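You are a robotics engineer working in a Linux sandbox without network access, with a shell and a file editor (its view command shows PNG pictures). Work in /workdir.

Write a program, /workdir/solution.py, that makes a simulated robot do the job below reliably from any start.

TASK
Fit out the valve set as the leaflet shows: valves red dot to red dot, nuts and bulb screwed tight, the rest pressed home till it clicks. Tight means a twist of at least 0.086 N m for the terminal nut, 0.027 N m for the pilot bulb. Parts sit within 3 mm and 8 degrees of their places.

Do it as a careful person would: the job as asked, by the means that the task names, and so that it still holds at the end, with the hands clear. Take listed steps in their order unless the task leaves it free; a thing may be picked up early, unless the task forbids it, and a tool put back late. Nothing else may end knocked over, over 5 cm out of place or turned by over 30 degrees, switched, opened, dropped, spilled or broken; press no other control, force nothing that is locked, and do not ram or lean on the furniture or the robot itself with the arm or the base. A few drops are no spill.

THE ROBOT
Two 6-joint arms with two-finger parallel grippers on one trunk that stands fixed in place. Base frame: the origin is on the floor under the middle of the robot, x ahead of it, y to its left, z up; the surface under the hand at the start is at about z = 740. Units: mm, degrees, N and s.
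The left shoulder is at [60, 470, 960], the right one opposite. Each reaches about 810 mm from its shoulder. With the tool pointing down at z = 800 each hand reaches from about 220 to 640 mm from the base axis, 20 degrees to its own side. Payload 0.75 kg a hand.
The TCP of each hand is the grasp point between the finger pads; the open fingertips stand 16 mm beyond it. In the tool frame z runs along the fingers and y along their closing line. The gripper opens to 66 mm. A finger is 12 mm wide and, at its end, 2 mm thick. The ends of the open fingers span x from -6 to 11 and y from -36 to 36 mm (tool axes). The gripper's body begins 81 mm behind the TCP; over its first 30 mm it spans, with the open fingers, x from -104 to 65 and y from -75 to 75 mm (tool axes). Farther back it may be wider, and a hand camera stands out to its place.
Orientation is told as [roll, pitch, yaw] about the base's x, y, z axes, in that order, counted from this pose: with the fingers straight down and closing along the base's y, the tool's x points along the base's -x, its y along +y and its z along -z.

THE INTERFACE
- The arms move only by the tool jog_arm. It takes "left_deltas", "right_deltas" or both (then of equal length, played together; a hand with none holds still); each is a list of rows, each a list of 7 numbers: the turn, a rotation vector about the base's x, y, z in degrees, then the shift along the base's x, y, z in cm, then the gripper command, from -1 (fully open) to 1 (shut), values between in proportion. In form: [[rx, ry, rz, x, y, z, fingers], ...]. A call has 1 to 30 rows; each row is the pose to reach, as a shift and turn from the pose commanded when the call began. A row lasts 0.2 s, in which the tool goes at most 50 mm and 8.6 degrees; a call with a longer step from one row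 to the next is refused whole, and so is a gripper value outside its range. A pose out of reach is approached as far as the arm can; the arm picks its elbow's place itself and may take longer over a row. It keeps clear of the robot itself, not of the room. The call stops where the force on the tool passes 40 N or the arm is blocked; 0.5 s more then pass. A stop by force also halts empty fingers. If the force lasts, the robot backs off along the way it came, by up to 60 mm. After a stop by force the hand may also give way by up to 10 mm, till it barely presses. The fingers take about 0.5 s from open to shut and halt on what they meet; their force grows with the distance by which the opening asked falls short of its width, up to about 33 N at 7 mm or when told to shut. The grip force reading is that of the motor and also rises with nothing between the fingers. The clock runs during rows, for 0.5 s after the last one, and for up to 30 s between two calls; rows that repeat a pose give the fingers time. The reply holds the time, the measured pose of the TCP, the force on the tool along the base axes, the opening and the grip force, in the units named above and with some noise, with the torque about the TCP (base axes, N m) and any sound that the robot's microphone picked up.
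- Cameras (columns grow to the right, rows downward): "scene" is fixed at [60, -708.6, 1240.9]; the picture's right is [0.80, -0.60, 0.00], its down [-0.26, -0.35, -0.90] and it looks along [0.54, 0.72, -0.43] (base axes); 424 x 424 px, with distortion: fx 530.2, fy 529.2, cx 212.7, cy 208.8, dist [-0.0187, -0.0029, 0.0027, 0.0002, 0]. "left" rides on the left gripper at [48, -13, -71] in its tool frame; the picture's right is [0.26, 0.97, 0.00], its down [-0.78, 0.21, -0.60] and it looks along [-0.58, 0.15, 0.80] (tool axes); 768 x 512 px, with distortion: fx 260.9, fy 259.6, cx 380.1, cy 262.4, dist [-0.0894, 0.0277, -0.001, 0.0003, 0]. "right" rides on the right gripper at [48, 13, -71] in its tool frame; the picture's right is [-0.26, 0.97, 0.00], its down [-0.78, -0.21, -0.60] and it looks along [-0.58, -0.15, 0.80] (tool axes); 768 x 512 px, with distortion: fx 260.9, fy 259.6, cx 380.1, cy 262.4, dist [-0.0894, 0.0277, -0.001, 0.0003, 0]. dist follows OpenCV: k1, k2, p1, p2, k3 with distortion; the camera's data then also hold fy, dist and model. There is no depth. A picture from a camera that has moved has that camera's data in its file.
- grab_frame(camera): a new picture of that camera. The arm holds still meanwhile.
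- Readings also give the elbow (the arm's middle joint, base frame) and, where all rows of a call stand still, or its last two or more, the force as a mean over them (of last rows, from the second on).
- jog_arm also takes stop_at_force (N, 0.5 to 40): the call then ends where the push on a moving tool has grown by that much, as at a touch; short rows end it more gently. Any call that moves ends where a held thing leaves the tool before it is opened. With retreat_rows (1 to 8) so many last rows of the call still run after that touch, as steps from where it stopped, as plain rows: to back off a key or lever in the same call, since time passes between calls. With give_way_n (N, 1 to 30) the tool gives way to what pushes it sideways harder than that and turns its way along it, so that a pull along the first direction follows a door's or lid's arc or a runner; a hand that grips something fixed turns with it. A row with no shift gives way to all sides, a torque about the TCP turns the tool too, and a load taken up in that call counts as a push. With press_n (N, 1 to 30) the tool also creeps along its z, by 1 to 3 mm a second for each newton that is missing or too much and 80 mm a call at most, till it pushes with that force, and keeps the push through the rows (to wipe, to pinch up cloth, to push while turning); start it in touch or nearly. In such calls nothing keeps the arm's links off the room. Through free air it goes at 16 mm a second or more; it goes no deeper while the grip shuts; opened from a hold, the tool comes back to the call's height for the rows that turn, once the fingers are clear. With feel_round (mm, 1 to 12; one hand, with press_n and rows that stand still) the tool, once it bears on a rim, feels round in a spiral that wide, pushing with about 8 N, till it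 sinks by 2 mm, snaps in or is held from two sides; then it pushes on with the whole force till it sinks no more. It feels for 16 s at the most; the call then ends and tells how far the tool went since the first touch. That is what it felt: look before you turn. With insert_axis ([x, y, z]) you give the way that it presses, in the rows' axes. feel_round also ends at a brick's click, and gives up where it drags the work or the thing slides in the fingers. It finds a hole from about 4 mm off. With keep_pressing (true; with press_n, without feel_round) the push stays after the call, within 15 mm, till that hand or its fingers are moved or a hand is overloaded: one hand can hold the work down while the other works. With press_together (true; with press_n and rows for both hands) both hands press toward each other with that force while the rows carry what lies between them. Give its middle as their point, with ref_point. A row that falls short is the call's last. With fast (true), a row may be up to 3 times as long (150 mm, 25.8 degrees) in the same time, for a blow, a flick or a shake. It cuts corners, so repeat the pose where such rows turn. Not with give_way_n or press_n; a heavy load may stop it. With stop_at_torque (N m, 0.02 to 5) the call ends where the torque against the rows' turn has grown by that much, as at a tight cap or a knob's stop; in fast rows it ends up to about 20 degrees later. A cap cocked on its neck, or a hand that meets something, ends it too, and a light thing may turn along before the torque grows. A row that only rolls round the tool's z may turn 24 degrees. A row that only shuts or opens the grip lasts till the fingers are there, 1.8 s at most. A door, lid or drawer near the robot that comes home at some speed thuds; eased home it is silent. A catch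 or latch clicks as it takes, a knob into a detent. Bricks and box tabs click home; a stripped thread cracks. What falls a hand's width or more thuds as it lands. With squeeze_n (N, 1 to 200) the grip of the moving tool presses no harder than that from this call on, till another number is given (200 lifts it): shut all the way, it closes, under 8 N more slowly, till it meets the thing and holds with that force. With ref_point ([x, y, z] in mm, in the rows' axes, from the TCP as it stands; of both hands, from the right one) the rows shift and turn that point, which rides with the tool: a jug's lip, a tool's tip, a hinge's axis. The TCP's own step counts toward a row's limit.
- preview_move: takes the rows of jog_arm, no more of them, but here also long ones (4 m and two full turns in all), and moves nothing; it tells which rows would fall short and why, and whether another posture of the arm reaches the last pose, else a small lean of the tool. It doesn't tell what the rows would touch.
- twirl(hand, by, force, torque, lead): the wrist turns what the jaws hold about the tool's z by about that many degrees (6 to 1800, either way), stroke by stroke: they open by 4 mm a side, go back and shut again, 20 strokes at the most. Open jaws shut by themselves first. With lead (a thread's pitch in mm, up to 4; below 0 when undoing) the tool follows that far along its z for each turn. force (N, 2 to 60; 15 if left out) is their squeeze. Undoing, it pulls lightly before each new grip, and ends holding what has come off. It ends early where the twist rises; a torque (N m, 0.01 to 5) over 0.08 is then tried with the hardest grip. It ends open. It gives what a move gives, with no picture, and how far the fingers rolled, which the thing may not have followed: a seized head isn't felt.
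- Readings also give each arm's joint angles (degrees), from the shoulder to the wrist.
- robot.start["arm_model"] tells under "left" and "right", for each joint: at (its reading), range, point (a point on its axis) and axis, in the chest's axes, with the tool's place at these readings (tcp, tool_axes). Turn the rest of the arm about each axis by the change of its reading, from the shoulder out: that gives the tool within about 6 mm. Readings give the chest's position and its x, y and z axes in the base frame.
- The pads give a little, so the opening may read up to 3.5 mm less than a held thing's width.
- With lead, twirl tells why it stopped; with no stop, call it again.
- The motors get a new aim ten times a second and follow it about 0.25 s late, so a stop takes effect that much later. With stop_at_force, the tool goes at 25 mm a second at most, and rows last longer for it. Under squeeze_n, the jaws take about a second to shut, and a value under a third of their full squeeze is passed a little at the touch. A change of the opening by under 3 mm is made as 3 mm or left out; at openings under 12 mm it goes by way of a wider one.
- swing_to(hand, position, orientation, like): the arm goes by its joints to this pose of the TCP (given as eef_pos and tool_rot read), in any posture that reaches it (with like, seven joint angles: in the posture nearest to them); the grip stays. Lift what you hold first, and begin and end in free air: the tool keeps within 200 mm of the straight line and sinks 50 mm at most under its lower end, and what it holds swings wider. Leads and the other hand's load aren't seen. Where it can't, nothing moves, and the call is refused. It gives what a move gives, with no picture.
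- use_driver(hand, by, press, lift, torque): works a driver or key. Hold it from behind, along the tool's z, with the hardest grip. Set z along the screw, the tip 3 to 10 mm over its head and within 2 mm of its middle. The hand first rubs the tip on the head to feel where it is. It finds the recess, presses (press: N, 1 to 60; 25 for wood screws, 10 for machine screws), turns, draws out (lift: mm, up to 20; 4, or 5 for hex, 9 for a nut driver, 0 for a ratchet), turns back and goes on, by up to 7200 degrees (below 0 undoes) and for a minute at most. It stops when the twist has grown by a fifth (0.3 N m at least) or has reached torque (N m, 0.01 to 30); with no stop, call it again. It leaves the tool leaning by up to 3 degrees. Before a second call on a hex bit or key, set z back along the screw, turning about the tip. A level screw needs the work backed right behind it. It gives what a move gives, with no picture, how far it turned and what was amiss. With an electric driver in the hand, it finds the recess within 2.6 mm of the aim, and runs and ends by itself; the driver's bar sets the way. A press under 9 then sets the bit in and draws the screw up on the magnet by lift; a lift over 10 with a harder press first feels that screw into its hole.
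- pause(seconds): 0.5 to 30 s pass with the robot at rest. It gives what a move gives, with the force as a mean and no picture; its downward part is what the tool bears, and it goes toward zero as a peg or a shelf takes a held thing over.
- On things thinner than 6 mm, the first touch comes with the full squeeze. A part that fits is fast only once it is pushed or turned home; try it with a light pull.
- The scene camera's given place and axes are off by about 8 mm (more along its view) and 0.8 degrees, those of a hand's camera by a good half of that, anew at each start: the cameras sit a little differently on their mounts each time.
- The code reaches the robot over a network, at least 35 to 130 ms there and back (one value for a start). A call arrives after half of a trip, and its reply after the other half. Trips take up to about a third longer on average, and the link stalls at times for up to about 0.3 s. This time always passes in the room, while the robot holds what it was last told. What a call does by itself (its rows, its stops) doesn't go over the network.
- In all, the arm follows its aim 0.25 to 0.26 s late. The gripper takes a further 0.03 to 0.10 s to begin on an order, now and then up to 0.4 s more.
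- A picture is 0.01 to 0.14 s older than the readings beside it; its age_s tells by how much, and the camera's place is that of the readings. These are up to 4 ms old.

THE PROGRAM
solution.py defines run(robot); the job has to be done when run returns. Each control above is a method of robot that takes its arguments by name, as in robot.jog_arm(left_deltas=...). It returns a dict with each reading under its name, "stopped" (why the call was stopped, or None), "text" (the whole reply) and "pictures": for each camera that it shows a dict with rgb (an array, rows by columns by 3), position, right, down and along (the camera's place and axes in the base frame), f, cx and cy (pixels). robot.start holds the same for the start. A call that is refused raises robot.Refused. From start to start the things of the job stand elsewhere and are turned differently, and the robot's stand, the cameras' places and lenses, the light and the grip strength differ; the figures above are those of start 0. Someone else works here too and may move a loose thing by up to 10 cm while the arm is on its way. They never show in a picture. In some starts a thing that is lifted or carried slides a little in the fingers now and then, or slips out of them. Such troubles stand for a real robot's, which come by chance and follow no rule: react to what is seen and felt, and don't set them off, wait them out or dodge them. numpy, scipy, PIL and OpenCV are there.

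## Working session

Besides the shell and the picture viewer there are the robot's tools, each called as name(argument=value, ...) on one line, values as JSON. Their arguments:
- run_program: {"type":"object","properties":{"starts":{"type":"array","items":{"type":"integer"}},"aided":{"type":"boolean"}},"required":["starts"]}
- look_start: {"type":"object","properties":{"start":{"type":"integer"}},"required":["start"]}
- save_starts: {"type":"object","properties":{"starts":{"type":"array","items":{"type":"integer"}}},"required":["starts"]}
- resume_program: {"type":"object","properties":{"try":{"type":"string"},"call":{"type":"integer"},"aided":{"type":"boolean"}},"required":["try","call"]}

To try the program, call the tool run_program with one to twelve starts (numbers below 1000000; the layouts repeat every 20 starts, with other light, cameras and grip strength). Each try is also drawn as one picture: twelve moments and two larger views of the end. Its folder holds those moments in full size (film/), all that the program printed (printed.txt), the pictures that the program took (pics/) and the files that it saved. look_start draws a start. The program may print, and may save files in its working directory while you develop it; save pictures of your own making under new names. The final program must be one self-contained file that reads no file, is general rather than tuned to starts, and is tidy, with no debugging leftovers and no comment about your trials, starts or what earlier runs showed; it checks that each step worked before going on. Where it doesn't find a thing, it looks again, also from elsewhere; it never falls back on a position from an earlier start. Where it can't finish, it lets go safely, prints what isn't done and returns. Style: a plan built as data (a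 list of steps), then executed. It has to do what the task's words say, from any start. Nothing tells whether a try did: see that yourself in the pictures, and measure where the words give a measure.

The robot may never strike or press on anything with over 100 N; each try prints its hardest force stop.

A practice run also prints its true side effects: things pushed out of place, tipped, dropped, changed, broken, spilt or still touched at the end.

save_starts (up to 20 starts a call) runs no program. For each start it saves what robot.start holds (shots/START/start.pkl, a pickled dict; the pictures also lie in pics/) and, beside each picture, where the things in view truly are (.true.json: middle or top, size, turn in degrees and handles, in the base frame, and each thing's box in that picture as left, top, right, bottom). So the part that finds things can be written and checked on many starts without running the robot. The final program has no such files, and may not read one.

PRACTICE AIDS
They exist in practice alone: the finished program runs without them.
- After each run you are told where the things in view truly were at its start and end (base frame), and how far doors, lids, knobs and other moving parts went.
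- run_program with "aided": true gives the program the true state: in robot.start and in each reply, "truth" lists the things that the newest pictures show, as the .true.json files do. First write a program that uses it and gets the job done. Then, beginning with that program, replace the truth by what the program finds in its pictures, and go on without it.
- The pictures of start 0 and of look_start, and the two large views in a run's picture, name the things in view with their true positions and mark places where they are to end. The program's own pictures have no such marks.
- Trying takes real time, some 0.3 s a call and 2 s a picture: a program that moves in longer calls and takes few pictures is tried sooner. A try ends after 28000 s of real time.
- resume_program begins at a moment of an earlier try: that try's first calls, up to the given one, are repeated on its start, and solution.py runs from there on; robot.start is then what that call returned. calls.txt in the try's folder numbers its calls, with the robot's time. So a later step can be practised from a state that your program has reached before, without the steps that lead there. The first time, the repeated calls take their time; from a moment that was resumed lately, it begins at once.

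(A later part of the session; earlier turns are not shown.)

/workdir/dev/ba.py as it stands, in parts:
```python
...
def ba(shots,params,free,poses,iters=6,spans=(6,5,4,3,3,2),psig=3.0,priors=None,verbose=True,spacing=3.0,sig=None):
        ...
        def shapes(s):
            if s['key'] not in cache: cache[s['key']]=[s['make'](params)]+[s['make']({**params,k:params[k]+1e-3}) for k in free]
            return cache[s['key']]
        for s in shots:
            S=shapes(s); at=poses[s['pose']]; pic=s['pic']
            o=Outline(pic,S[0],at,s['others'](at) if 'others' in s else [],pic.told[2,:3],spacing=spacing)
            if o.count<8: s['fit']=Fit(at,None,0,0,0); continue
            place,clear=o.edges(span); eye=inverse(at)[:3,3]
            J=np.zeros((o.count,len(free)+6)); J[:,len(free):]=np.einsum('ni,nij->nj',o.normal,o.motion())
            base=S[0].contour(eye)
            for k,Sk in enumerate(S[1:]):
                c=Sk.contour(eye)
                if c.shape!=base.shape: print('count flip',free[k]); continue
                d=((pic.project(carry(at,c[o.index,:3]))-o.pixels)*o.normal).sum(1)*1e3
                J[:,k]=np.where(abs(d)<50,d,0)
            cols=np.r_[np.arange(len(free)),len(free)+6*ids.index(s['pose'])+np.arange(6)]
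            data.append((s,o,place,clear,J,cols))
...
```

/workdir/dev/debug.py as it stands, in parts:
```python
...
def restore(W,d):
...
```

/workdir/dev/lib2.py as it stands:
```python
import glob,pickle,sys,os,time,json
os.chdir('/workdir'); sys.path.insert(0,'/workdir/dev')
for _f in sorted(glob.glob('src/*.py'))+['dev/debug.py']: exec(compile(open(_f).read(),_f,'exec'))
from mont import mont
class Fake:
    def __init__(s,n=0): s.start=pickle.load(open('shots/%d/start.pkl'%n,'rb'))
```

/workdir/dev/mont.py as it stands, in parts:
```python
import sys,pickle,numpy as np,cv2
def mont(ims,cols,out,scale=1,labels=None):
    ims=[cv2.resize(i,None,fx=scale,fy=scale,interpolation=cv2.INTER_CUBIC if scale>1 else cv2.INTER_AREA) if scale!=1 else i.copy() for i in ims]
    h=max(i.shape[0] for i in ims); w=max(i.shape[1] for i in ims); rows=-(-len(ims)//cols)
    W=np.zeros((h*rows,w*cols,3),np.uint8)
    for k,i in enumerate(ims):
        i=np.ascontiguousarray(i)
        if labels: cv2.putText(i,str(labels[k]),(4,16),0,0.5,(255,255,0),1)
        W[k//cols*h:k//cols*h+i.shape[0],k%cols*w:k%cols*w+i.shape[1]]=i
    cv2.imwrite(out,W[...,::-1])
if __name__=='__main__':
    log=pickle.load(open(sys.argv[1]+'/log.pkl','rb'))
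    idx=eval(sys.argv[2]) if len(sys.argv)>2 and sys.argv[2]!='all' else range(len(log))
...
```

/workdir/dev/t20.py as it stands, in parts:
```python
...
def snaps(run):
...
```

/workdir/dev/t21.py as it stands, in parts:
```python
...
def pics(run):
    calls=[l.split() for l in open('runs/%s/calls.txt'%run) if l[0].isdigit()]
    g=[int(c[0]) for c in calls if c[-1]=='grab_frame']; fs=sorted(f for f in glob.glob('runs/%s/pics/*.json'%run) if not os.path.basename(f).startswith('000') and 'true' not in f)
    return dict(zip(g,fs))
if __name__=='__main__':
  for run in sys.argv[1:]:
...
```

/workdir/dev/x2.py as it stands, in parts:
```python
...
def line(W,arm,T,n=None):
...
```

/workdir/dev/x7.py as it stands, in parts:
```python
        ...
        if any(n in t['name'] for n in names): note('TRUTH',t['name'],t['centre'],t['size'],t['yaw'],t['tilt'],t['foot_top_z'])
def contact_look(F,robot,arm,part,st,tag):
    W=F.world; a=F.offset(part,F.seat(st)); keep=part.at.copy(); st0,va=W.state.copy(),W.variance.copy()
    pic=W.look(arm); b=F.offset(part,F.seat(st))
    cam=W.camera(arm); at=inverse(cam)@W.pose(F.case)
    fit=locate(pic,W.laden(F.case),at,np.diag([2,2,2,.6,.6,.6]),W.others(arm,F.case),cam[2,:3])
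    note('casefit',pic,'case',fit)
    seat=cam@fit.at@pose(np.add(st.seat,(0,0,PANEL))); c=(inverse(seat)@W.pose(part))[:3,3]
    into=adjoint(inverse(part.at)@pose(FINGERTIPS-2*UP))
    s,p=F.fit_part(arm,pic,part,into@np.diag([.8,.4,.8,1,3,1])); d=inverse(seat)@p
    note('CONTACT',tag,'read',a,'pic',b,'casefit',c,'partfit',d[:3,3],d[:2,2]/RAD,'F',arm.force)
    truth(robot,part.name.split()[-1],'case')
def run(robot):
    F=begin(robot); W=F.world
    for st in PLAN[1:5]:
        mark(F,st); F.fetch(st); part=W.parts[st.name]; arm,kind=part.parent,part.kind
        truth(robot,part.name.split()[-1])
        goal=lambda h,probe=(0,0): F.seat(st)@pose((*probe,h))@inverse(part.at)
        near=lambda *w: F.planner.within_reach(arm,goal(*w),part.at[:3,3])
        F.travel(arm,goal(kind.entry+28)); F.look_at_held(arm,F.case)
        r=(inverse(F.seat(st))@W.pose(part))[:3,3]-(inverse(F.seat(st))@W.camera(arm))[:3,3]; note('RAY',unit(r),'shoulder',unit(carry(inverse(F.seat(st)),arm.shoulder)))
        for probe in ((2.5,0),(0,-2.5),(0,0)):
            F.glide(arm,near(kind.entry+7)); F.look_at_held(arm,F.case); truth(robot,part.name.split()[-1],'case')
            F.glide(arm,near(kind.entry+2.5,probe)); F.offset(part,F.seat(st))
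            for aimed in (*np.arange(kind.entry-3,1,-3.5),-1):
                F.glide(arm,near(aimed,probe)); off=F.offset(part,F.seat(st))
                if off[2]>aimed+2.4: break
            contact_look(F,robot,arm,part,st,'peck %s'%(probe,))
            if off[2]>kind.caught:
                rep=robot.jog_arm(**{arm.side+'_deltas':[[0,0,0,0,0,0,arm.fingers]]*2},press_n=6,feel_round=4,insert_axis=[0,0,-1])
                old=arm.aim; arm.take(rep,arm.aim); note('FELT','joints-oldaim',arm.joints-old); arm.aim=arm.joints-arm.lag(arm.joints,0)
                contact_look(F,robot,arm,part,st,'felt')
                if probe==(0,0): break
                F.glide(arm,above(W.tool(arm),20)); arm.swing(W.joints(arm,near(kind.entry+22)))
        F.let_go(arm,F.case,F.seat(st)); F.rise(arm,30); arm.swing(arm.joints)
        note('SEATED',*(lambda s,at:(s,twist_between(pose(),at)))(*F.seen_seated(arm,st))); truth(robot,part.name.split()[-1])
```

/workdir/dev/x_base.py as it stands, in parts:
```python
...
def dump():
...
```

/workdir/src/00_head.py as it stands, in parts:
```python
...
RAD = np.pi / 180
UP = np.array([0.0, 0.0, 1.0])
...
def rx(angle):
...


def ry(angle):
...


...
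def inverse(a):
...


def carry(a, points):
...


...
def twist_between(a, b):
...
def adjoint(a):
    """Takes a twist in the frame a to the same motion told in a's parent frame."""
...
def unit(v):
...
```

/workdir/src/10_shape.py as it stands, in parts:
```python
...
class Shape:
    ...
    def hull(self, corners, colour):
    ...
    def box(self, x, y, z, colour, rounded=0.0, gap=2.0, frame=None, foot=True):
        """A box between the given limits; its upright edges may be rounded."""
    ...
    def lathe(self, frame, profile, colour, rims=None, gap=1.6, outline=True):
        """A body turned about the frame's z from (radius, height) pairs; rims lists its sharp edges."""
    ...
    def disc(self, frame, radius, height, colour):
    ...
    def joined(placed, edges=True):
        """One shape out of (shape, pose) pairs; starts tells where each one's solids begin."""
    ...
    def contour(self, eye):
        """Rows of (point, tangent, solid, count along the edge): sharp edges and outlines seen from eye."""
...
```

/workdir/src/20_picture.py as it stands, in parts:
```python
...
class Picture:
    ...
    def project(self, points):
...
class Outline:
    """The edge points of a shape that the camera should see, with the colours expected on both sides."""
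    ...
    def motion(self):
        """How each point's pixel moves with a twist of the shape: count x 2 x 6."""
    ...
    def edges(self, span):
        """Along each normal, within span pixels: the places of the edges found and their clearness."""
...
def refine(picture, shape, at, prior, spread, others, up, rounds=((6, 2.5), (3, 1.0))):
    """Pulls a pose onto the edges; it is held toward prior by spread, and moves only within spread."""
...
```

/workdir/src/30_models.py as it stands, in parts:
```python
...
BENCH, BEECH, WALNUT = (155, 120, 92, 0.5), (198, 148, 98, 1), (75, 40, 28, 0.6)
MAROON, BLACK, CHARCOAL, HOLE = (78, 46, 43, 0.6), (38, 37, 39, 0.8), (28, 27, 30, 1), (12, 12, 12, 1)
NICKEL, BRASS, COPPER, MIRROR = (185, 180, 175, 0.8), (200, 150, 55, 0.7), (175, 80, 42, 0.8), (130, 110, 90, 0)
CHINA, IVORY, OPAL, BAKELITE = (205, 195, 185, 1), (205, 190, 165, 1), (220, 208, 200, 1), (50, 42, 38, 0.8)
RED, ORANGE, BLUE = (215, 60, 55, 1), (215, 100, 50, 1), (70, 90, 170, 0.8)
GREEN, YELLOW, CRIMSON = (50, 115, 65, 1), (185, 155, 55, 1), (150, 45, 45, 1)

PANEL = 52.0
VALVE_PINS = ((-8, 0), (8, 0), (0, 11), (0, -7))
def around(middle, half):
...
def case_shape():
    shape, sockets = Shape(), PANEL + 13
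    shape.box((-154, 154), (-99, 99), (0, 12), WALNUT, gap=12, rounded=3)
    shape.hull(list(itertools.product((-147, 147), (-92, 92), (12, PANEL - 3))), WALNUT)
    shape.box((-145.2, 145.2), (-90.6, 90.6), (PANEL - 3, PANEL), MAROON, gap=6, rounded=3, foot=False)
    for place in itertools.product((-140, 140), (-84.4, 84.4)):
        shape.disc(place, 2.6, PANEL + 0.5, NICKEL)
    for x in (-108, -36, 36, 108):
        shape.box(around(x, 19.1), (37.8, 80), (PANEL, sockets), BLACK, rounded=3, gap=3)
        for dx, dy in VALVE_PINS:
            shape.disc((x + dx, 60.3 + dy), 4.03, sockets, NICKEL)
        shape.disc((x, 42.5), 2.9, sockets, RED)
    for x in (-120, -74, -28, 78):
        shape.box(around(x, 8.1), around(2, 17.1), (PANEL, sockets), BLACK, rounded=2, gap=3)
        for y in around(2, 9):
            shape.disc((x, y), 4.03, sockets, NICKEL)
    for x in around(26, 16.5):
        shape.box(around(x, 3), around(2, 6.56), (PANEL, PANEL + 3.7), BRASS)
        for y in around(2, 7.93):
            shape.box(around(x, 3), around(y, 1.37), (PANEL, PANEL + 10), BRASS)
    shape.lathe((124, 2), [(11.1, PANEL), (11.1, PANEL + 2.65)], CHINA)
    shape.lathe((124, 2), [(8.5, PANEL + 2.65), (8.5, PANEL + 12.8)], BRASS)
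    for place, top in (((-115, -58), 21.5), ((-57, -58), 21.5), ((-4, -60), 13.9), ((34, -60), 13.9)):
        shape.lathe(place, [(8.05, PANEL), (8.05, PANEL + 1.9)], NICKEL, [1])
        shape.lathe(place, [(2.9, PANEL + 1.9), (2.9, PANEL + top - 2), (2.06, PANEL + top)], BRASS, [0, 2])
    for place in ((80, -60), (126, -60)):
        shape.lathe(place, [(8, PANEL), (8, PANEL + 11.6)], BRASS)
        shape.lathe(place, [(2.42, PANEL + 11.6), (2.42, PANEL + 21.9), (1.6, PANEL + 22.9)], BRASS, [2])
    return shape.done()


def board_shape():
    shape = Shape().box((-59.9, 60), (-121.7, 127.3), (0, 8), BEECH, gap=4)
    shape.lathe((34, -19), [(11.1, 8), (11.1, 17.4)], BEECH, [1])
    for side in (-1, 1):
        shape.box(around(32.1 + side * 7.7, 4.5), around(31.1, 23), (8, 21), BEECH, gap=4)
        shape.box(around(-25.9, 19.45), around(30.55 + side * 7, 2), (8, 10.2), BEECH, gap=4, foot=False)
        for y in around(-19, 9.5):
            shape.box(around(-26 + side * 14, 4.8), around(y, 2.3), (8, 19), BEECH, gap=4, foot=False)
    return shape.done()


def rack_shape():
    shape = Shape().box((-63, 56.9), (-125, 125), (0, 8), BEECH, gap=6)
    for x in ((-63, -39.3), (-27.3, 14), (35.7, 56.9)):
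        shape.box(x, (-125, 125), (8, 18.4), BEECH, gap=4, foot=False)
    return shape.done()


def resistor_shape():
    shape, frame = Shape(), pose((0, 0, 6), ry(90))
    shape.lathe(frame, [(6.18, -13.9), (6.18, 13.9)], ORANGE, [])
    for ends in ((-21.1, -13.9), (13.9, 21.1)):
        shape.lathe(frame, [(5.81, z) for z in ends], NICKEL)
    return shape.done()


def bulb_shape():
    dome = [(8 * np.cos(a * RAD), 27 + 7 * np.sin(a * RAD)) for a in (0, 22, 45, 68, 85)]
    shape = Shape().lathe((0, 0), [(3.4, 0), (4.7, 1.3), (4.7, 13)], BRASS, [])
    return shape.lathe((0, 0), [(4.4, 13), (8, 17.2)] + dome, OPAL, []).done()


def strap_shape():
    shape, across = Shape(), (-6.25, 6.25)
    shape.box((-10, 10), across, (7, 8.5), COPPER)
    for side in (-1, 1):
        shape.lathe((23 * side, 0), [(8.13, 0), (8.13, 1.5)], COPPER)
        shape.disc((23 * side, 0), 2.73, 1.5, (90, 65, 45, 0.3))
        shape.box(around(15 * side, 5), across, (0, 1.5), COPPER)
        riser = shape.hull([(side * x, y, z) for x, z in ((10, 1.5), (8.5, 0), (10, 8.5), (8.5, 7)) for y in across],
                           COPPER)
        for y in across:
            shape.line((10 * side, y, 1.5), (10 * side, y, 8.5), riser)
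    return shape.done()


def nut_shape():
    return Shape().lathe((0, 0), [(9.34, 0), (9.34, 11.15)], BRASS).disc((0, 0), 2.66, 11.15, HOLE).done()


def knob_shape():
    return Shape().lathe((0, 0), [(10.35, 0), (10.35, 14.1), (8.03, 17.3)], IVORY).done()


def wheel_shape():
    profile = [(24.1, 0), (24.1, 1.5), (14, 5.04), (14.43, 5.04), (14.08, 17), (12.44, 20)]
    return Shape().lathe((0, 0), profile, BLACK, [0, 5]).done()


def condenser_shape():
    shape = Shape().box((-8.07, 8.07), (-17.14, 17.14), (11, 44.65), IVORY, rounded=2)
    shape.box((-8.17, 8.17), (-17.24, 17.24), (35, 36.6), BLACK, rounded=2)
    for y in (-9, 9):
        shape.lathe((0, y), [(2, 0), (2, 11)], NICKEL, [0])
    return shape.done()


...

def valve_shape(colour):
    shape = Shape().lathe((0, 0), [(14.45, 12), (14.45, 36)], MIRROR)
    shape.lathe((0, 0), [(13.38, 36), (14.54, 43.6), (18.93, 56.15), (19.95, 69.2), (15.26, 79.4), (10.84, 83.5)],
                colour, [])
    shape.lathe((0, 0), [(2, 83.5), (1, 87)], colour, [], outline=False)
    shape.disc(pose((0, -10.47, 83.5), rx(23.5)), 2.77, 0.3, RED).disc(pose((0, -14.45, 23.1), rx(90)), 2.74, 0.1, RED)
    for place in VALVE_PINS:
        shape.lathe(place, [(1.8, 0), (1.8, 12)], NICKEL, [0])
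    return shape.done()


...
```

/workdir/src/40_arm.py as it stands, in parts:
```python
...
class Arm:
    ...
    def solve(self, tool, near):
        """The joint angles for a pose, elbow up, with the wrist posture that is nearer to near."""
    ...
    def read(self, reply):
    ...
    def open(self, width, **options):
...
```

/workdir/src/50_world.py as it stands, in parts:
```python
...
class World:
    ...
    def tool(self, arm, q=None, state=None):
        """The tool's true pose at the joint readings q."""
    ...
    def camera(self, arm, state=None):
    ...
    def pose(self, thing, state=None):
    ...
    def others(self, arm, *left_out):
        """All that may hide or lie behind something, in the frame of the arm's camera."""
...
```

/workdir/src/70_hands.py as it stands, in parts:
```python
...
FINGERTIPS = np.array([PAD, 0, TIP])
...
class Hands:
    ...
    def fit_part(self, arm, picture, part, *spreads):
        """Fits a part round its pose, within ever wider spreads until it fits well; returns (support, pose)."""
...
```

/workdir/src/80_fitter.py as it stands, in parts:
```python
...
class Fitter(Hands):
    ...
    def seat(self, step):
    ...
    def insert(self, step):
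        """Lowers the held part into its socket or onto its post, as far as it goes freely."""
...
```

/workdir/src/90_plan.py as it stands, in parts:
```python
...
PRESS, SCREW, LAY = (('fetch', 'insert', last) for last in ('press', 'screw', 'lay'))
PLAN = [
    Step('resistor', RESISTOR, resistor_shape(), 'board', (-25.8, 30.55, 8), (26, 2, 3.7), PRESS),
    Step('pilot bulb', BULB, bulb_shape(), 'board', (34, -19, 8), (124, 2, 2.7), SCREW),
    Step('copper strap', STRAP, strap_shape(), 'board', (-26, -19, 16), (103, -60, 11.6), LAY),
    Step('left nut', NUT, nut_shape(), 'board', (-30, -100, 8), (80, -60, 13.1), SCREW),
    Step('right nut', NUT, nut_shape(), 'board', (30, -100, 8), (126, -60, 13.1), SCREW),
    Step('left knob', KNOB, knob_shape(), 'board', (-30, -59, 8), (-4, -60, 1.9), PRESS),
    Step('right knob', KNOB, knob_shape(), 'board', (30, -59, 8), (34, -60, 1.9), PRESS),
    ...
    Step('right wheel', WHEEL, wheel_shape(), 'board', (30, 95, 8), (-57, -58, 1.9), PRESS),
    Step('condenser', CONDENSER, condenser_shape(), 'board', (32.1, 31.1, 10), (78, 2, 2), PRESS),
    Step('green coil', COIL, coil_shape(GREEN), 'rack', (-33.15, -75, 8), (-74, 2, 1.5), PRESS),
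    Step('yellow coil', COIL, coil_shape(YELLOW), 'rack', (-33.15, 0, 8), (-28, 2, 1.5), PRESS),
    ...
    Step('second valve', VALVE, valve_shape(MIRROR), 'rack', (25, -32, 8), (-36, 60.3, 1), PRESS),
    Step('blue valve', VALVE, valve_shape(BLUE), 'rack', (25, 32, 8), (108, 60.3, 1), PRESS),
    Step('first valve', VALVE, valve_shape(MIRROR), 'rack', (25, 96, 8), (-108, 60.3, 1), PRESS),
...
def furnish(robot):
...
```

```bash
cd /workdir
cat > dev/ba2.py <<'E'
# joint fit of model sizes over saved pictures; numbers marked in the model source by a table of (function, text)
from t21 import *
import ast
SRC=open('src/30_models.py').read(); PL=open('src/90_plan.py').read()
def load(run,s,P={}):
    if run not in P: 
        fs=[f for f in glob.glob('runs/%s/pics/*.json'%run) if not os.path.basename(f).startswith('000')]
        P[run]=sorted(fs,key=lambda f:int(os.path.basename(f).split('_')[0]))
    f=P[run][s['pic']-1]; j=json.load(open(f)); j['rgb']=cv2.imread(f[:-5]+'.png')[...,::-1]; return Picture(j)
P0=dict(
 b_x0=-59.9,b_x1=60,b_y0=-121.7,b_y1=127.3,b_hx=34,b_hy=-19,b_hr=11.1,b_hh=17.4,b_cx=32.1,b_cd=7.7,b_cw=4.5,b_cy=31.1,b_cl=23,b_ch=21,b_rx=-25.9,b_rl=19.45,b_ry=30.55,b_rd=7,b_rw=2,b_rh=10.2,b_sd=9.5,b_sx=14,b_sw=4.8,b_sl=2.3,b_sh=19,
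 r_x0=-63,r_x1=56.9,r_y=125,r_a=-39.3,r_b=-27.3,r_c=14,r_d=35.7,r_h=18.4,
 res_r=6.18,res_l=13.9,res_rc=5.81,res_L=21.1,res_z=6,
 bu_rc=4.7,bu_lc=13,bu_R=8,bu_zg=17.2,bu_zt=27,bu_hd=7,bu_seat=0.7,
 st_x=23,st_r=8.13,st_t=1.5,st_a=10,st_h=8.5,st_w=6.25,st_hole=2.73,st_z=16,
 nu_r=9.34,nu_h=11.15,nu_hole=2.66,kn_r=10.35,kn_h1=14.1,kn_r2=8.03,kn_h2=17.3,
 wh_r=24.1,wh_h=1.5,wh_r1=14.43,wh_h1=5.04,wh_r2=14.08,wh_h2=17,wh_r3=12.44,wh_h3=20,
 co_x=8.07,co_y=17.14,co_z0=11,co_z1=44.65,co_b0=35,co_b1=36.6,co_seat=2,
 cl_z=51.6,cl_R=24.76,cl_w=6.58,cl_r=13.33,cl_x=7,cl_y=15.4,cl_z0=11.5,cl_seat=1.5,
 va_r0=14.45,va_z0=12,va_z1=36,va_r1=13.38,va_r2=14.54,va_r3=18.93,va_r4=19.95,va_r5=15.26,va_r6=10.84,va_z6=83.5,va_seat=1,
 c_sock=13,c_vx=19.1,c_vy0=37.8,c_vy1=80,c_cx=8.1,c_cy=17.1,c_chr=11.1,c_chh=2.65,c_br=8.5,c_bh=12.8,c_tr=8,c_th=11.6,c_sr=2.42,c_sh=22.9,c_px=145.2,c_py=90.6,c_ring=4.03,c_s1=21.5,c_s2=13.9,c_wr=8.05,c_wh=1.9,c_clip=10,res_seat=3.7)
def build(P):
    p=type('P',(),P); S={}
    s=Shape().box((p.b_x0,p.b_x1),(p.b_y0,p.b_y1),(0,8),BEECH,gap=4); s.lathe((p.b_hx,p.b_hy),[(p.b_hr,8),(p.b_hr,p.b_hh)],BEECH,[1])
    for side in(-1,1):
        s.box(around(p.b_cx+side*p.b_cd,p.b_cw),around(p.b_cy,p.b_cl),(8,p.b_ch),BEECH,gap=4)
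        s.box(around(p.b_rx,p.b_rl),around(p.b_ry+side*p.b_rd,p.b_rw),(8,p.b_rh),BEECH,gap=4,foot=False)
        for y in around(-19,p.b_sd): s.box(around(-26+side*p.b_sx,p.b_sw),around(y,p.b_sl),(8,p.b_sh),BEECH,gap=4,foot=False)
    S['board']=s.done()
    s=Shape().box((p.r_x0,p.r_x1),(-p.r_y,p.r_y),(0,8),BEECH,gap=6)
    for x in((p.r_x0,p.r_a),(p.r_b,p.r_c),(p.r_d,p.r_x1)): s.box(x,(-p.r_y,p.r_y),(8,p.r_h),BEECH,gap=4,foot=False)
    S['rack']=s.done()
    s,f=Shape(),pose((0,0,p.res_z),ry(90)); s.lathe(f,[(p.res_r,-p.res_l),(p.res_r,p.res_l)],ORANGE,[])
    for e in((-p.res_L,-p.res_l),(p.res_l,p.res_L)): s.lathe(f,[(p.res_rc,z) for z in e],NICKEL)
    S['resistor']=s.done()
    dome=[(p.bu_R*np.cos(a*RAD),p.bu_zt+p.bu_hd*np.sin(a*RAD)) for a in(0,22,45,68,85)]
    S['bulb']=Shape().lathe((0,0),[(p.bu_rc-1.3,0),(p.bu_rc,1.3),(p.bu_rc,p.bu_lc)],BRASS,[]).lathe((0,0),[(p.bu_rc-.3,p.bu_lc),(p.bu_R,p.bu_zg)]+dome,OPAL,[]).done()
    s,ac=Shape(),(-p.st_w,p.st_w); s.box((-p.st_a,p.st_a),ac,(p.st_h-p.st_t,p.st_h),COPPER)
    for side in(-1,1):
        s.lathe((p.st_x*side,0),[(p.st_r,0),(p.st_r,p.st_t)],COPPER); s.disc((p.st_x*side,0),p.st_hole,p.st_t,(90,65,45,.3)); s.box(around((p.st_a+5)*side,5),ac,(0,p.st_t),COPPER)
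        r=s.hull([(side*x,y,z) for x,z in((p.st_a,p.st_t),(p.st_a-1.5,0),(p.st_a,p.st_h),(p.st_a-1.5,p.st_h-p.st_t)) for y in ac],COPPER)
        for y in ac: s.line((p.st_a*side,y,p.st_t),(p.st_a*side,y,p.st_h),r)
    S['strap']=s.done()
    S['nut']=Shape().lathe((0,0),[(p.nu_r,0),(p.nu_r,p.nu_h)],BRASS).disc((0,0),p.nu_hole,p.nu_h,HOLE).done()
    S['knob']=Shape().lathe((0,0),[(p.kn_r,0),(p.kn_r,p.kn_h1),(p.kn_r2,p.kn_h2)],IVORY).done()
    S['wheel']=Shape().lathe((0,0),[(p.wh_r,0),(p.wh_r,p.wh_h),(14,p.wh_h1),(p.wh_r1,p.wh_h1),(p.wh_r2,p.wh_h2),(p.wh_r3,p.wh_h3)],BLACK,[0,5]).done()
    s=Shape().box((-p.co_x,p.co_x),(-p.co_y,p.co_y),(p.co_z0,p.co_z1),IVORY,rounded=2); s.box((-p.co_x-.1,p.co_x+.1),(-p.co_y-.1,p.co_y+.1),(p.co_b0,p.co_b1),BLACK,rounded=2)
    for y in(-9,9): s.lathe((0,y),[(2,0),(2,p.co_z0)],NICKEL,[0])
    S['condenser']=s.done()
    for n,c in(('green',GREEN),('yellow',YELLOW),('red',CRIMSON)):
        s,f=Shape(),pose((0,0,p.cl_z),ry(90)); s.lathe(f,[(p.cl_R,-p.cl_w),(p.cl_R,p.cl_w)],c); s.lathe(f,[(p.cl_r,-p.cl_w-.1),(p.cl_r,p.cl_w+.1)],BAKELITE,outline=False)
        s.box((-p.cl_x,p.cl_x),(-p.cl_y,p.cl_y),(p.cl_z0,29.1),BAKELITE)
        for y in(-9,9): s.lathe((0,y),[(2,0),(2,p.cl_z0)],NICKEL,[0])
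        S[n+' coil']=s.done()
    for n,c in(('valve',MIRROR),('blue valve',BLUE)):
        s=Shape().lathe((0,0),[(p.va_r0,p.va_z0),(p.va_r0,p.va_z1)],MIRROR)
        s.lathe((0,0),[(p.va_r1,p.va_z1),(p.va_r2,43.6),(p.va_r3,56.15),(p.va_r4,69.2),(p.va_r5,79.4),(p.va_r6,p.va_z6)],c,[]); s.lathe((0,0),[(2,p.va_z6),(1,87)],c,[],outline=False)
        s.disc(pose((0,-10.47,83.5),rx(23.5)),2.77,.3,RED).disc(pose((0,-p.va_r0,23.1),rx(90)),2.74,.1,RED)
        for pl in VALVE_PINS: s.lathe(pl,[(1.8,0),(1.8,p.va_z0)],NICKEL,[0])
        S[n]=s.done()
    s,so=Shape(),PANEL+p.c_sock
    s.box((-154,154),(-99,99),(0,12),WALNUT,gap=12,rounded=3); s.hull(list(itertools.product((-147,147),(-92,92),(12,PANEL-3))),WALNUT)
    s.box((-p.c_px,p.c_px),(-p.c_py,p.c_py),(PANEL-3,PANEL),MAROON,gap=6,rounded=3,foot=False)
    for pl in itertools.product((-140,140),(-84.4,84.4)): s.disc(pl,2.6,PANEL+.5,NICKEL)
    for x in(-108,-36,36,108):
        s.box(around(x,p.c_vx),(p.c_vy0,p.c_vy1),(PANEL,so),BLACK,rounded=3,gap=3)
        for dx,dy in VALVE_PINS: s.disc((x+dx,60.3+dy),p.c_ring,so,NICKEL)
        s.disc((x,42.5),2.9,so,RED)
    for x in(-120,-74,-28,78):
        s.box(around(x,p.c_cx),around(2,p.c_cy),(PANEL,so),BLACK,rounded=2,gap=3)
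        for y in around(2,9): s.disc((x,y),p.c_ring,so,NICKEL)
    for x in around(26,16.5):
        s.box(around(x,3),around(2,6.56),(PANEL,PANEL+3.7),BRASS)
        for y in around(2,7.93): s.box(around(x,3),around(y,1.37),(PANEL,PANEL+p.c_clip),BRASS)
    s.lathe((124,2),[(p.c_chr,PANEL),(p.c_chr,PANEL+p.c_chh)],CHINA); s.lathe((124,2),[(p.c_br,PANEL+p.c_chh),(p.c_br,PANEL+p.c_bh)],BRASS)
    for pl,top in(((-115,-58),p.c_s1),((-57,-58),p.c_s1),((-4,-60),p.c_s2),((34,-60),p.c_s2)):
        s.lathe(pl,[(p.c_wr,PANEL),(p.c_wr,PANEL+p.c_wh)],NICKEL,[1]); s.lathe(pl,[(2.9,PANEL+p.c_wh),(2.9,PANEL+top-2),(2.06,PANEL+top)],BRASS,[0,2])
    for pl in((80,-60),(126,-60)):
        s.lathe(pl,[(p.c_tr,PANEL),(p.c_tr,PANEL+p.c_th)],BRASS); s.lathe(pl,[(p.c_sr,PANEL+p.c_th),(p.c_sr,PANEL+p.c_sh-1),(1.6,PANEL+p.c_sh)],BRASS,[2])
    S['case']=s.done(); A={}
    for st in PLAN:
        k=st.name if st.name in S else st.name.split()[-1]; S[st.name]=S[k]; store,seat=list(st.store),list(st.seat)
        if k=='strap': store[2]=p.st_z
        if k=='bulb': store[:2]=p.b_hx,p.b_hy
        seat[2]=dict(bulb=p.bu_seat,condenser=p.co_seat,coil=p.cl_seat,valve=p.va_seat,resistor=p.res_seat).get(st.name.split()[-1],seat[2])
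        A[st.name]={st.stand:pose(store),'case':pose(np.add(seat,(0,0,PANEL)))}
    return S,A
def laden(M,stand,riders): return Shape.joined([(M[0][stand],pose())]+[(M[0][r],M[1][r][stand]) for r in riders])
if __name__=='__main__':
    W=furnish(Fake()); V=[]
    for run in('014_start34','014_start22','014_start23','014_start28','014_start37','015_start22','015_start28','015_start37'):
        done=set(); n={}
        for s in snaps(run):
            if s['pic'] in done: continue
            done.add(s['pic']); key=(s['part'],s['why']); n[key]=n.get(key,0)+1
            if s['why']=='contact_look' or n[key]>(3 if s['why']=='look_at_held' else 2) or (run[:3]=='015' and s['why']!='sight'): continue
            restore(W,s); arm=W.arms[s['side']]; part=W.parts[s['part']]
            stand=part.parent if s['why']=='sight' else W.stands[[st.stand for st in PLAN if st.name==s['part']][0]] if key[1]=='look_at_held' and n[key]==1 else W.stands['case']
            if stand is None: continue
            riders=[q.name for q in W.parts.values() if q.parent is stand and not (q is part and s['why']=='seen_seated' and part.kind.twist)]
            extra=[o for o in W.others(arm,stand)]+([(part.shape,inverse(W.camera(arm))@W.pose(part))] if part.parent is stand and part.name not in riders else [])
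            V.append(dict(run=run,s=s,stand=stand.name,riders=tuple(riders),others=extra,at=inverse(W.camera(arm))@W.pose(stand),kal=inverse(W.camera(arm))@W.pose(stand),up=W.camera(arm)[2,:3]))
    print(len(V)); P=dict(P0); names=list(P)
    if os.path.exists('dev/ba2.json'): P.update(json.load(open('dev/ba2.json')))
    sp=np.diag([2,2,2,.7,.7,.7])
    for it in range(int(sys.argv[1])):
        t0=time.time(); M=build(P); D=[build({**P,k:P[k]+.003}) for k in names]; H=np.zeros((len(names),)*2); g=np.zeros(len(names)); sup={}; dz={}
        V.sort(key=lambda v:(v['stand'],v['riders'])); key=None
        for v in V:
            if key!=(v['stand'],v['riders']):
                key=(v['stand'],v['riders']); sh=laden(M,*key); ds=[laden(d,*key) for d in D]
                ds=[d if d.edges.shape==sh.edges.shape and d.flanks.shape==sh.flanks.shape and (abs(d.edges-sh.edges).max()>1e-9 or abs(d.cones-sh.cones).max(initial=0)>1e-9) else None for d in ds]
            pic=load(v['run'],v['s']); f=refine(pic,sh,v['at'],v['kal'],sp,v['others'],v['up']); v['at']=f.at
            if f.count<60: continue
            sup.setdefault(v['stand'],[]).append(f.support); dz.setdefault(v['stand'],[]).append(twist_between(v['kal'],f.at)[2])
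            o=Outline(pic,sh,f.at,v['others'],v['up']); place,clear=o.edges(4); sg=1.6 if it<2 else 1.0
            lk=clear*np.exp(-.5*(place/sg)**2); b=lk.argmax(1); r=np.arange(o.count); w=o.weight*lk[r,b]**2/(lk.sum(1)+.08); y=place[r,b]
            eye=inverse(f.at)[:3,3]; J=np.zeros((o.count,len(names)))
            for k,d in enumerate(ds):
                if d is not None: J[:,k]=((pic.project(carry(f.at,d.contour(eye)[o.index,:3]))-o.pixels)*o.normal).sum(1)/.003
            C=np.einsum('ni,nij->nj',o.normal,o.motion()); Ci=np.linalg.inv((C.T*w)@C+np.diag([.1]*3+[.5]*3)); JC=(J.T*w)@C
            H+=(J.T*w)@J-JC@Ci@JC.T; g+=(J.T*w)@y-JC@Ci@((C.T*w)@y)
        step=np.linalg.solve(H+np.eye(len(names))*20,g)*1.5
        for k,x in zip(names,step): P[k]=round(P[k]+float(np.clip(x,-.7,.7)),3)
        print(it,'%.0fs'%(time.time()-t0),{k:(round(np.mean(x),3),round(np.median(dz[k]),2)) for k,x in sup.items()},'max step %.2f'%abs(step).max(),flush=True); json.dump(P,open('dev/ba2.json','w'))
    print(' '.join('%s %.2f(%+.2f%s)'%(k,P[k],P[k]-P0[k],'' if H[i,i]>150 else '?') for i,k in enumerate(names)))
E
cd dev; time python ba2.py 8
```

```text
300
0 51s {'board': (np.float64(0.526), np.float64(0.01)), 'case': (np.float64(0.57), np.float64(0.01)), 'rack': (np.float64(0.483), np.float64(0.04))} max step 1.97
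1 46s {'board': (np.float64(0.555), np.float64(0.09)), 'case': (np.float64(0.577), np.float64(0.04)), 'rack': (np.float64(0.528), np.float64(-0.07))} max step 1.99
2 49s {'board': (np.float64(0.565), np.float64(0.16)), 'case': (np.float64(0.579), np.float64(0.07)), 'rack': (np.float64(0.541), np.float64(-0.18))} max step 1.08
3 42s {'board': (np.float64(0.575), np.float64(0.18)), 'case': (np.float64(0.586), np.float64(0.07)), 'rack': (np.float64(0.548), np.float64(-0.19))} max step 0.74
4 45s {'board': (np.float64(0.578), np.float64(0.17)), 'case': (np.float64(0.587), np.float64(0.07)), 'rack': (np.float64(0.551), np.float64(-0.2))} max step 0.69
5 43s {'board': (np.float64(0.58), np.float64(0.17)), 'case': (np.float64(0.587), np.float64(0.06)), 'rack': (np.float64(0.553), np.float64(-0.24))} max step 0.15
6 42s {'board': (np.float64(0.581), np.float64(0.17)), 'case': (np.float64(0.587), np.float64(0.07)), 'rack': (np.float64(0.554), np.float64(-0.24))} max step 0.16
7 42s {'board': (np.float64(0.581), np.float64(0.16)), 'case': (np.float64(0.587), np.float64(0.07)), 'rack': (np.float64(0.555), np.float64(-0.24))} max step 0.14
b_x0 -59.62(+0.28) b_x1 59.91(-0.09) b_y0 -121.91(-0.21) b_y1 126.79(-0.51) b_hx 34.05(+0.05) b_hy -18.97(+0.03) b_hr 11.04(-0.06) b_hh 17.39(-0.01) b_cx 32.13(+0.03) b_cd 7.49(-0.21) b_cw 4.46(-0.04) b_cy 30.99(-0.11) b_cl 22.94(-0.06) b_ch 21.32(+0.32) b_rx -25.88(+0.02) b_rl 20.02(+0.57) b_ry 30.88(+0.33) b_rd 7.76(+0.76) b_rw 1.93(-0.07) b_rh 10.60(+0.40) b_sd 8.99(-0.51) b_sx 14.02(+0.02) b_sw 4.74(-0.06) b_sl 2.88(+0.58) b_sh 15.57(-3.43) r_x0 -63.17(-0.17) r_x1 57.12(+0.22) r_y 125.13(+0.13) r_a -38.92(+0.38) r_b -27.18(+0.12) r_c 14.05(+0.05?) r_d 35.70(-0.00) r_h 18.80(+0.40) res_r 6.07(-0.11) res_l 13.93(+0.03) res_rc 6.01(+0.21?) res_L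 21.08(-0.02) res_z 5.59(-0.41) bu_rc 5.25(+0.55) bu_lc 12.48(-0.52) bu_R 7.98(-0.02) bu_zg 16.06(-1.14) bu_zt 25.54(-1.46) bu_hd 5.92(-1.08) bu_seat 2.87(+2.17) st_x 23.00(+0.00) st_r 8.05(-0.08?) st_t 0.37(-1.13) st_a 10.21(+0.21) st_h 7.91(-0.59) st_w 6.05(-0.20) st_hole 2.78(+0.05) st_z 17.31(+1.31) nu_r 9.35(+0.01) nu_h 11.26(+0.11) nu_hole 2.68(+0.02) kn_r 10.39(+0.04) kn_h1 13.83(-0.27) kn_r2 8.06(+0.03) kn_h2 17.22(-0.08) wh_r 24.25(+0.15) wh_h 0.36(-1.14) wh_r1 14.10(-0.33) wh_h1 4.48(-0.56) wh_r2 14.17(+0.09?) wh_h2 16.09(-0.91) wh_r3 12.45(+0.01) wh_h3 19.49(-0.51) co_x 8.02(-0.05) co_y 16.99(-0.15) co_z0 12.93(+1.93) co_z1 44.85(+0.20) co_b0 33.29(-1.71) co_b1 36.45(-0.15) co_seat 0.84(-1.16) cl_z 51.95(+0.35) cl_R 25.04(+0.28) cl_w 6.92(+0.34) cl_r 13.19(-0.14) cl_x 6.99(-0.01) cl_y 15.63(+0.23) cl_z0 12.32(+0.82?) cl_seat 0.73(-0.77) va_r0 14.50(+0.05) va_z0 11.90(-0.10) va_z1 36.53(+0.53) va_r1 14.61(+1.23) va_r2 14.86(+0.32) va_r3 18.84(-0.09) va_r4 20.06(+0.11) va_r5 15.37(+0.11) va_r6 10.81(-0.03) va_z6 83.33(-0.17) va_seat 0.08(-0.92?) c_sock 12.94(-0.06) c_vx 19.11(+0.01) c_vy0 37.80(+0.00) c_vy1 79.83(-0.17) c_cx 8.18(+0.08) c_cy 17.14(+0.04) c_chr 11.11(+0.01?) c_chh 2.54(-0.11) c_br 8.42(-0.08) c_bh 12.62(-0.18) c_tr 7.99(-0.01) c_th 11.51(-0.09) c_sr 2.48(+0.06) c_sh 22.74(-0.16) c_px 145.06(-0.14) c_py 90.38(-0.22) c_ring 4.07(+0.04) c_s1 21.59(+0.09?) c_s2 13.68(-0.22) c_wr 8.02(-0.03) c_wh 1.77(-0.13) c_clip 9.86(-0.14?) res_seat 4.53(+0.83)
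real	6m1.050s
user	10m37.748s
sys	0m2.679s
```

```bash
cd /workdir; sed -n '/===== red coil/,$p' runs/014_start23/log.txt | sed -E 's/ +/ /g' | cut -c1-420; cd dev; python - <<'E'
from ba2 import *
W=furnish(Fake()); S=snaps('014_start22'); ims=[]
for s in S:
    if s['why']=='sight':
        restore(W,s); arm=W.arms[s['side']]; pic=load('014_start22',s); k=W.parts['left knob']
        p=pic.project(carry(inverse(W.camera(arm))@W.pose(k),(15,0,8))); 
        im=cv2.getRectSubPix(pic.rgb,(200,200),tuple(np.clip(p,0,[767,511])))[::-1,::-1,::-1].copy(); cv2.putText(im,'%d %s'%(s['call'],s['part']),(3,14),0,.5,(0,255,255)); ims.append(im)
cv2.imwrite('v.png',np.vstack([np.hstack(ims[:5]),np.hstack(ims[5:10])]))
E
```

```text
 [847] ===== red coil
 [847] grasp left 0.55 12.00 0
848 jog_a l1 t1330.0 [512.2, 27.7, 894.5] F [2.0, -0.5, -3.5] T [-0.02, -0.09, 0.02] w 28.2 0.0 
849 jog_a l4 t1331.4 [510.4, 28.2, 927.4] F [-0.8, 1.9, -2.0] T [-0.05, -0.08, 0.03] w 28.2 0.1 
 [849] glide err [-1.7 0.19 -3.31] rot [0.1 0.41 0.01] q [-50.02 51.3 37.22 18.53 74.92 -46.44] e [-0.11 1.63 1.63 -0.13 -0.31 -0.35]
850 swing l t1332.7 [588.9, 281.2, 930.3] F [9.1, -3.0, 0.1] T [0.03, 0.05, 0.04] w 28.2 0.1 
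851 jog_a l8 t1334.8 [587.0, 276.2, 859.2] F [1.0, -0.4, 2.1] T [0.05, 0.06, -0.01] w 28.2 0.1 
 [851] glide err [ 0.65 0.6 -0.07] rot [-0.09 0.15 0.21] q [-22.21 41.2 66.51 6.4 62.88 -14.2 ] e [ 0.39 0.68 -0.07 -0.13 0.36 0.19]
 [852] track rack sup 0.51 n 235 [ 0.07 0.32 0.56 -0.15 -0.15 0.09]
 [852] part red coil sup 0.43 n 130 score 13.77 [-0.29 -0.33 0.23 0.01 0.33 -1.06]
 [852] part red coil sup 0.45 n 127 score 14.37 [-0.46 -0.43 0.46 -0.01 0.51 -1.07]
853 jog_a l4 t1336.5 [586.5, 276.5, 834.3] F [-3.8, 2.2, 1.3] T [-0.01, -0.06, 0.03] w 28.2 0.0 
 [853] glide err [-0.1 0.94 -2.58] rot [0.27 0.36 0.16] q [-22.25 43.14 67.92 6.72 59.85 -13.52] e [ 0.3 0.92 -0.05 0.07 0.44 -0.38]
 [854] track rack sup 0.51 n 232 [-0.33 -0.03 0.46 -0.16 -0.17 -0.06]
 [854] part red coil sup 0.46 n 176 score 17.44 [ 0.23 -0.25 0.38 0.05 -0.09 0.21]
 [854] part red coil sup 0.46 n 182 score 18.09 [ 0.28 -0.32 0.56 0.08 -0.11 0.27]
855 jog_a l3 t1338.0 [587.1, 275.2, 821.8] F [0.6, 0.1, 2.1] T [0.03, 0.09, 0.07] w 28.2 0.1 
 [855] glide err [ 0.66 -0.49 0.51] rot [ 0.16 0.14 -0.08] q [-22.26 44.22 68.45 6.58 57.98 -13.53] e [ 0.02 0.76 -0.34 0.16 0.65 -0.18]
856 jog_a l1 t1338.9 [587.3, 274.7, 821.5] F [1.5, 0.3, 5.4] T [0.02, 0.2, -0.02] w 14.1 32.3 {'squeeze_n': 200.0} 
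 [856] closed 14.10
857 jog_a l4 t1340.9 [586.6, 274.4, 848.5] F [-0.9, 0.5, -0.3] T [-0.01, -0.09, -0.01] w 0.0 24.0 stopped in row 4 (left hand): the held thing left the tool; the commanded pose is now the measured one ['stopped in row 4 (left hand): the held thing left the tool; the commanded pose is now the measured one']
```

View /workdir/v.png

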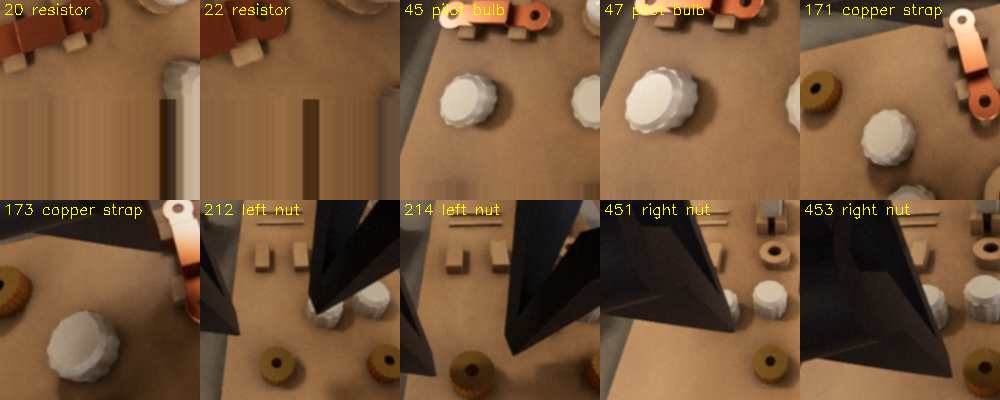

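```bash
cd /workdir; cp -r src dev/src_ctx4; python - <<'E'
import sys; sys.path.insert(0,'/workdir/dev'); from sub import *
print(open('dev/sub.py').read())
E
python - <<'E'
import re
f='/workdir/src/30_models.py'; s=open(f).read()
def sub(a,b):
    global s
    assert s.count(a)==1,(a,s.count(a)); s=s.replace(a,b)
def between(a,b,new):
    global s
    i=s.index(a); j=s.index(b,i); s=s[:i]+new+s[j:]
sub("PANEL = 52.0","PANEL = 52.3")
sub("(-145.2, 145.2), (-90.6, 90.6)","(-145.1, 145.1), (-90.4, 90.4)")
sub("(37.8, 80)","(37.8, 79.9)")
sub("around(x, 8.1), around(2, 17.1)","around(x, 8.15), around(2, 17.15)")
sub("[(11.1, PANEL), (11.1, PANEL + 2.65)]","[(11.1, PANEL), (11.1, PANEL + 2.6)]")
sub("[(8.5, PANEL + 2.65), (8.5, PANEL + 12.8)]","[(8.45, PANEL + 2.6), (8.45, PANEL + 12.7)]")
sub("((-4, -60), 13.9), ((34, -60), 13.9))","((-4, -60), 13.75), ((34, -60), 13.75))")
sub("[(2.42, PANEL + 11.6), (2.42, PANEL + 21.9), (1.6, PANEL + 22.9)]","[(2.48, PANEL + 11.6), (2.48, PANEL + 21.8), (1.6, PANEL + 22.8)]")
between("def board_shape","def resistor_shape",'''def board_shape():
    shape = Shape().box((-59.7, 59.9), (-121.9, 126.8), (0, 8), BEECH, gap=4)
    shape.lathe((34, -19), [(11.05, 8), (11.05, 17.4)], BEECH, [1])
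    for side in (-1, 1):
        shape.box(around(32.1 + side * 7.5, 4.45), around(31, 23), (8, 21.3), BEECH, gap=4)
        shape.box(around(-25.9, 20), around(30.9 + side * 7.75, 1.95), (8, 10.6), BEECH, gap=4, foot=False)
        for y in around(-19, 9):
            shape.box(around(-26 + side * 14, 4.75), around(y, 2.9), (8, 15.6), BEECH, gap=4, foot=False)
    return shape.done()


def rack_shape():
    shape = Shape().box((-63.1, 57.1), (-125.1, 125.1), (0, 8), BEECH, gap=6)
    for x in ((-63.1, -38.9), (-27.2, 14), (35.7, 57.1)):
        shape.box(x, (-125.1, 125.1), (8, 18.8), BEECH, gap=4, foot=False)
    return shape.done()


''')
sub("[(6.18, -13.9), (6.18, 13.9)]","[(6.08, -13.9), (6.08, 13.9)]"); sub("(5.81, z)","(5.95, z)")
between("def bulb_shape","def valve_shape",'''def bulb_shape():
    dome = [(8 * np.cos(a * RAD), 25.5 + 6 * np.sin(a * RAD)) for a in (0, 22, 45, 68, 85)]
    shape = Shape().lathe((0, 0), [(3.9, 0), (5.1, 1.3), (5.1, 12.5)], BRASS, [])
    return shape.lathe((0, 0), [(4.9, 12.5), (8, 16.1)] + dome, OPAL, []).done()


def strap_shape():
    shape, across = Shape(), (-6.05, 6.05)
    shape.box((-10.2, 10.2), across, (7.7, 9.1), COPPER, foot=False)
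    for side in (-1, 1):
        shape.lathe((23 * side, 0), [(8.05, 0.8), (8.05, 1.6)], COPPER, [1], outline=False)
        shape.disc((23 * side, 0), 2.78, 1.6, (90, 65, 45, 0.3))
        shape.box(around(15.2 * side, 5), across, (0.8, 1.6), COPPER, foot=False)
        slope = ((10.2, 1.6), (8.7, 0.8), (10.2, 9.1), (8.7, 7.7))
        riser = shape.hull([(side * x, y, z) for x, z in slope for y in across], COPPER)
        for y in across:
            shape.line((10.2 * side, y, 1.6), (10.2 * side, y, 9.1), riser)
    return shape.done()


def nut_shape():
    return Shape().lathe((0, 0), [(9.35, 0), (9.35, 11.25)], BRASS).disc((0, 0), 2.68, 11.25, HOLE).done()


def knob_shape():
    return Shape().lathe((0, 0), [(10.4, 0), (10.4, 13.85), (8.05, 17.2)], IVORY).done()


def wheel_shape():
    profile = [(24.25, 0), (24.25, 0.5), (14, 4.5), (14.1, 4.5), (14.15, 16.1), (12.45, 19.5)]
    return Shape().lathe((0, 0), profile, BLACK, [1, 5]).done()


def condenser_shape():
    shape = Shape().box((-8, 8), (-17, 17), (12.8, 44.9), IVORY, rounded=2)
    shape.box((-8.1, 8.1), (-17.1, 17.1), (33.3, 36.45), BLACK, rounded=2)
    for y in (-9, 9):
        shape.lathe((0, y), [(2, 0), (2, 12.8)], NICKEL, [0])
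    return shape.done()


def coil_shape(colour):
    shape, frame = Shape(), pose((0, 0, 52), ry(90))
    shape.lathe(frame, [(25, -6.9), (25, 6.9)], colour)
    shape.lathe(frame, [(13.2, -7), (13.2, 7)], BAKELITE, outline=False)
    shape.box((-7, 7), (-15.6, 15.6), (12.2, 29.1), BAKELITE)
    for y in (-9, 9):
        shape.lathe((0, y), [(2, 0), (2, 12.2)], NICKEL, [0])
    return shape.done()


''')
sub("[(14.45, 12), (14.45, 36)]","[(14.5, 12), (14.5, 36.5)]")
sub("[(13.38, 36), (14.54, 43.6), (18.93, 56.15), (19.95, 69.2), (15.26, 79.4), (10.84, 83.5)]","[(14.4, 36.5), (14.85, 43.6), (18.85, 56.15), (20.05, 69.2), (15.35, 79.4), (10.8, 83.4)]")
sub("[(2, 83.5), (1, 87)]","[(2, 83.4), (1, 87)]"); sub("(0, -14.45, 23.1)","(0, -14.5, 23.1)")
open(f,'w').write(s)
f='/workdir/src/90_plan.py'; s=open(f).read()
sub("(-25.8, 30.55, 8), (26, 2, 3.7)","(-25.9, 30.9, 7.8), (26, 2, 4)")
sub("(124, 2, 2.7)","(124, 2, 2.9)"); sub("(32.1, 31.1, 10), (78, 2, 2)","(32.1, 31, 10), (78, 2, 1)")
s=s.replace(", 2, 1.5), PRESS",", 2, 1), PRESS")
open(f,'w').write(s)
E
cd dev; cat > t23.py <<'E'
# first look after the pick, and later looks, with the present models: depth that the size gives against the depth from the pick
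from ba2 import *
W=furnish(Fake()); F=Fitter(W); R={}; note=lambda *a:0
import lib2; lib2.note=note
for run in('014_start34','014_start22','014_start23','014_start28','014_start37','015_start22','015_start28','015_start37'):
    S=snaps(run)
    for st in PLAN:
        h=[s for s in S if s['part']==st.name and s['why']=='look_at_held'][:3]; si=[s for s in S if s['part']==st.name and s['why']=='sight']
        if len(h)<3 or len(si)!=2: continue
        part=W.parts[st.name]; restore(W,h[0]); old=part.at.copy(); row=[]
        for s in h:
            restore(W,s); arm=W.arms[s['side']]; part.at=old; pic=load(run,s)
            mid=st.kind.top/2*UP; ray=unit(carry(old,mid)-arm.mount[:3,3]); into=adjoint(inverse(part.at)@pose(FINGERTIPS-2*UP))
            sp=np.c_[into@np.diag([.7,.4,.7,1,3,1]),np.r_[old[:3,:3].T@ray*3,0,0,0]]
            sup,at=F.fit_part(arm,pic,part,sp); d=carry(inverse(W.tool(arm))@at,mid)-carry(old,mid); row+=[d@ray,sup]
        R.setdefault(st.name.split()[-1],[]).append(row)
for k,v in R.items():
    v=np.array(v); print(k,'ray',v[:,::2].mean(0),'sd',v[:,::2].std(0),'sd of change',(v[:,2::2]-v[:,:1]).std(),'sup',v[:,1::2].mean(0),v[:,1::2].min(0),len(v))
E
python t23.py
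```

```text
def sub(f,a,b):
    f='/workdir/'+f; s=open(f).read(); assert s.count(a)==1,(f,a,s.count(a)); open(f,'w').write(s.replace(a,b))
def between(f,a,b,new):
    f='/workdir/'+f; s=open(f).read(); i=s.index(a); j=s.index(b,i) if b else len(s); open(f,'w').write(s[:i]+new+s[j:])

resistor ray [0.97 0.95 0.94] sd [0.54 0.69 0.67] sd of change 0.4544500747649629 sup [0.6  0.59 0.62] [0.54 0.52 0.57] 5
bulb ray [ 2.24 -0.19 -0.88] sd [4.3  0.71 0.34] sd of change 4.441327191434495 sup [0.44 0.61 0.56] [0.36 0.46 0.43] 8
strap ray [2.02 0.77 2.15] sd [1.4  0.78 1.31] sd of change 2.0695571202289855 sup [0.69 0.61 0.58] [0.67 0.52 0.53] 7
nut ray [1.54 1.49 1.41] sd [0.41 0.49 0.59] sd of change 0.5268865977518428 sup [0.57 0.61 0.62] [0.46 0.51 0.52] 14
knob ray [0.41 0.23 0.41] sd [0.55 0.31 0.49] sd of change 0.3641156811157022 sup [0.42 0.61 0.61] [0.31 0.54 0.53] 6
wheel ray [-0.79 -1.16 -1.16] sd [0.62 0.77 0.66] sd of change 0.15186950644645522 sup [0.58 0.46 0.49] [0.53 0.4  0.46] 4
condenser ray [1.08 0.32 0.49] sd [1.24 0.91 0.36] sd of change 0.6726899720921033 sup [0.54 0.64 0.57] [0.53 0.62 0.57] 2
coil ray [1.3  1.98 2.3 ] sd [0.56 1.79 1.52] sd of change 1.49957248006617 sup [0.5  0.46 0.43] [0.44 0.39 0.36] 5
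valve ray [-0.4  -0.06 -0.24] sd [0.13 0.53 0.37] sd of change 0.40470546803989293 sup [0.44 0.47 0.46] [0.41 0.46 0.42] 3
```

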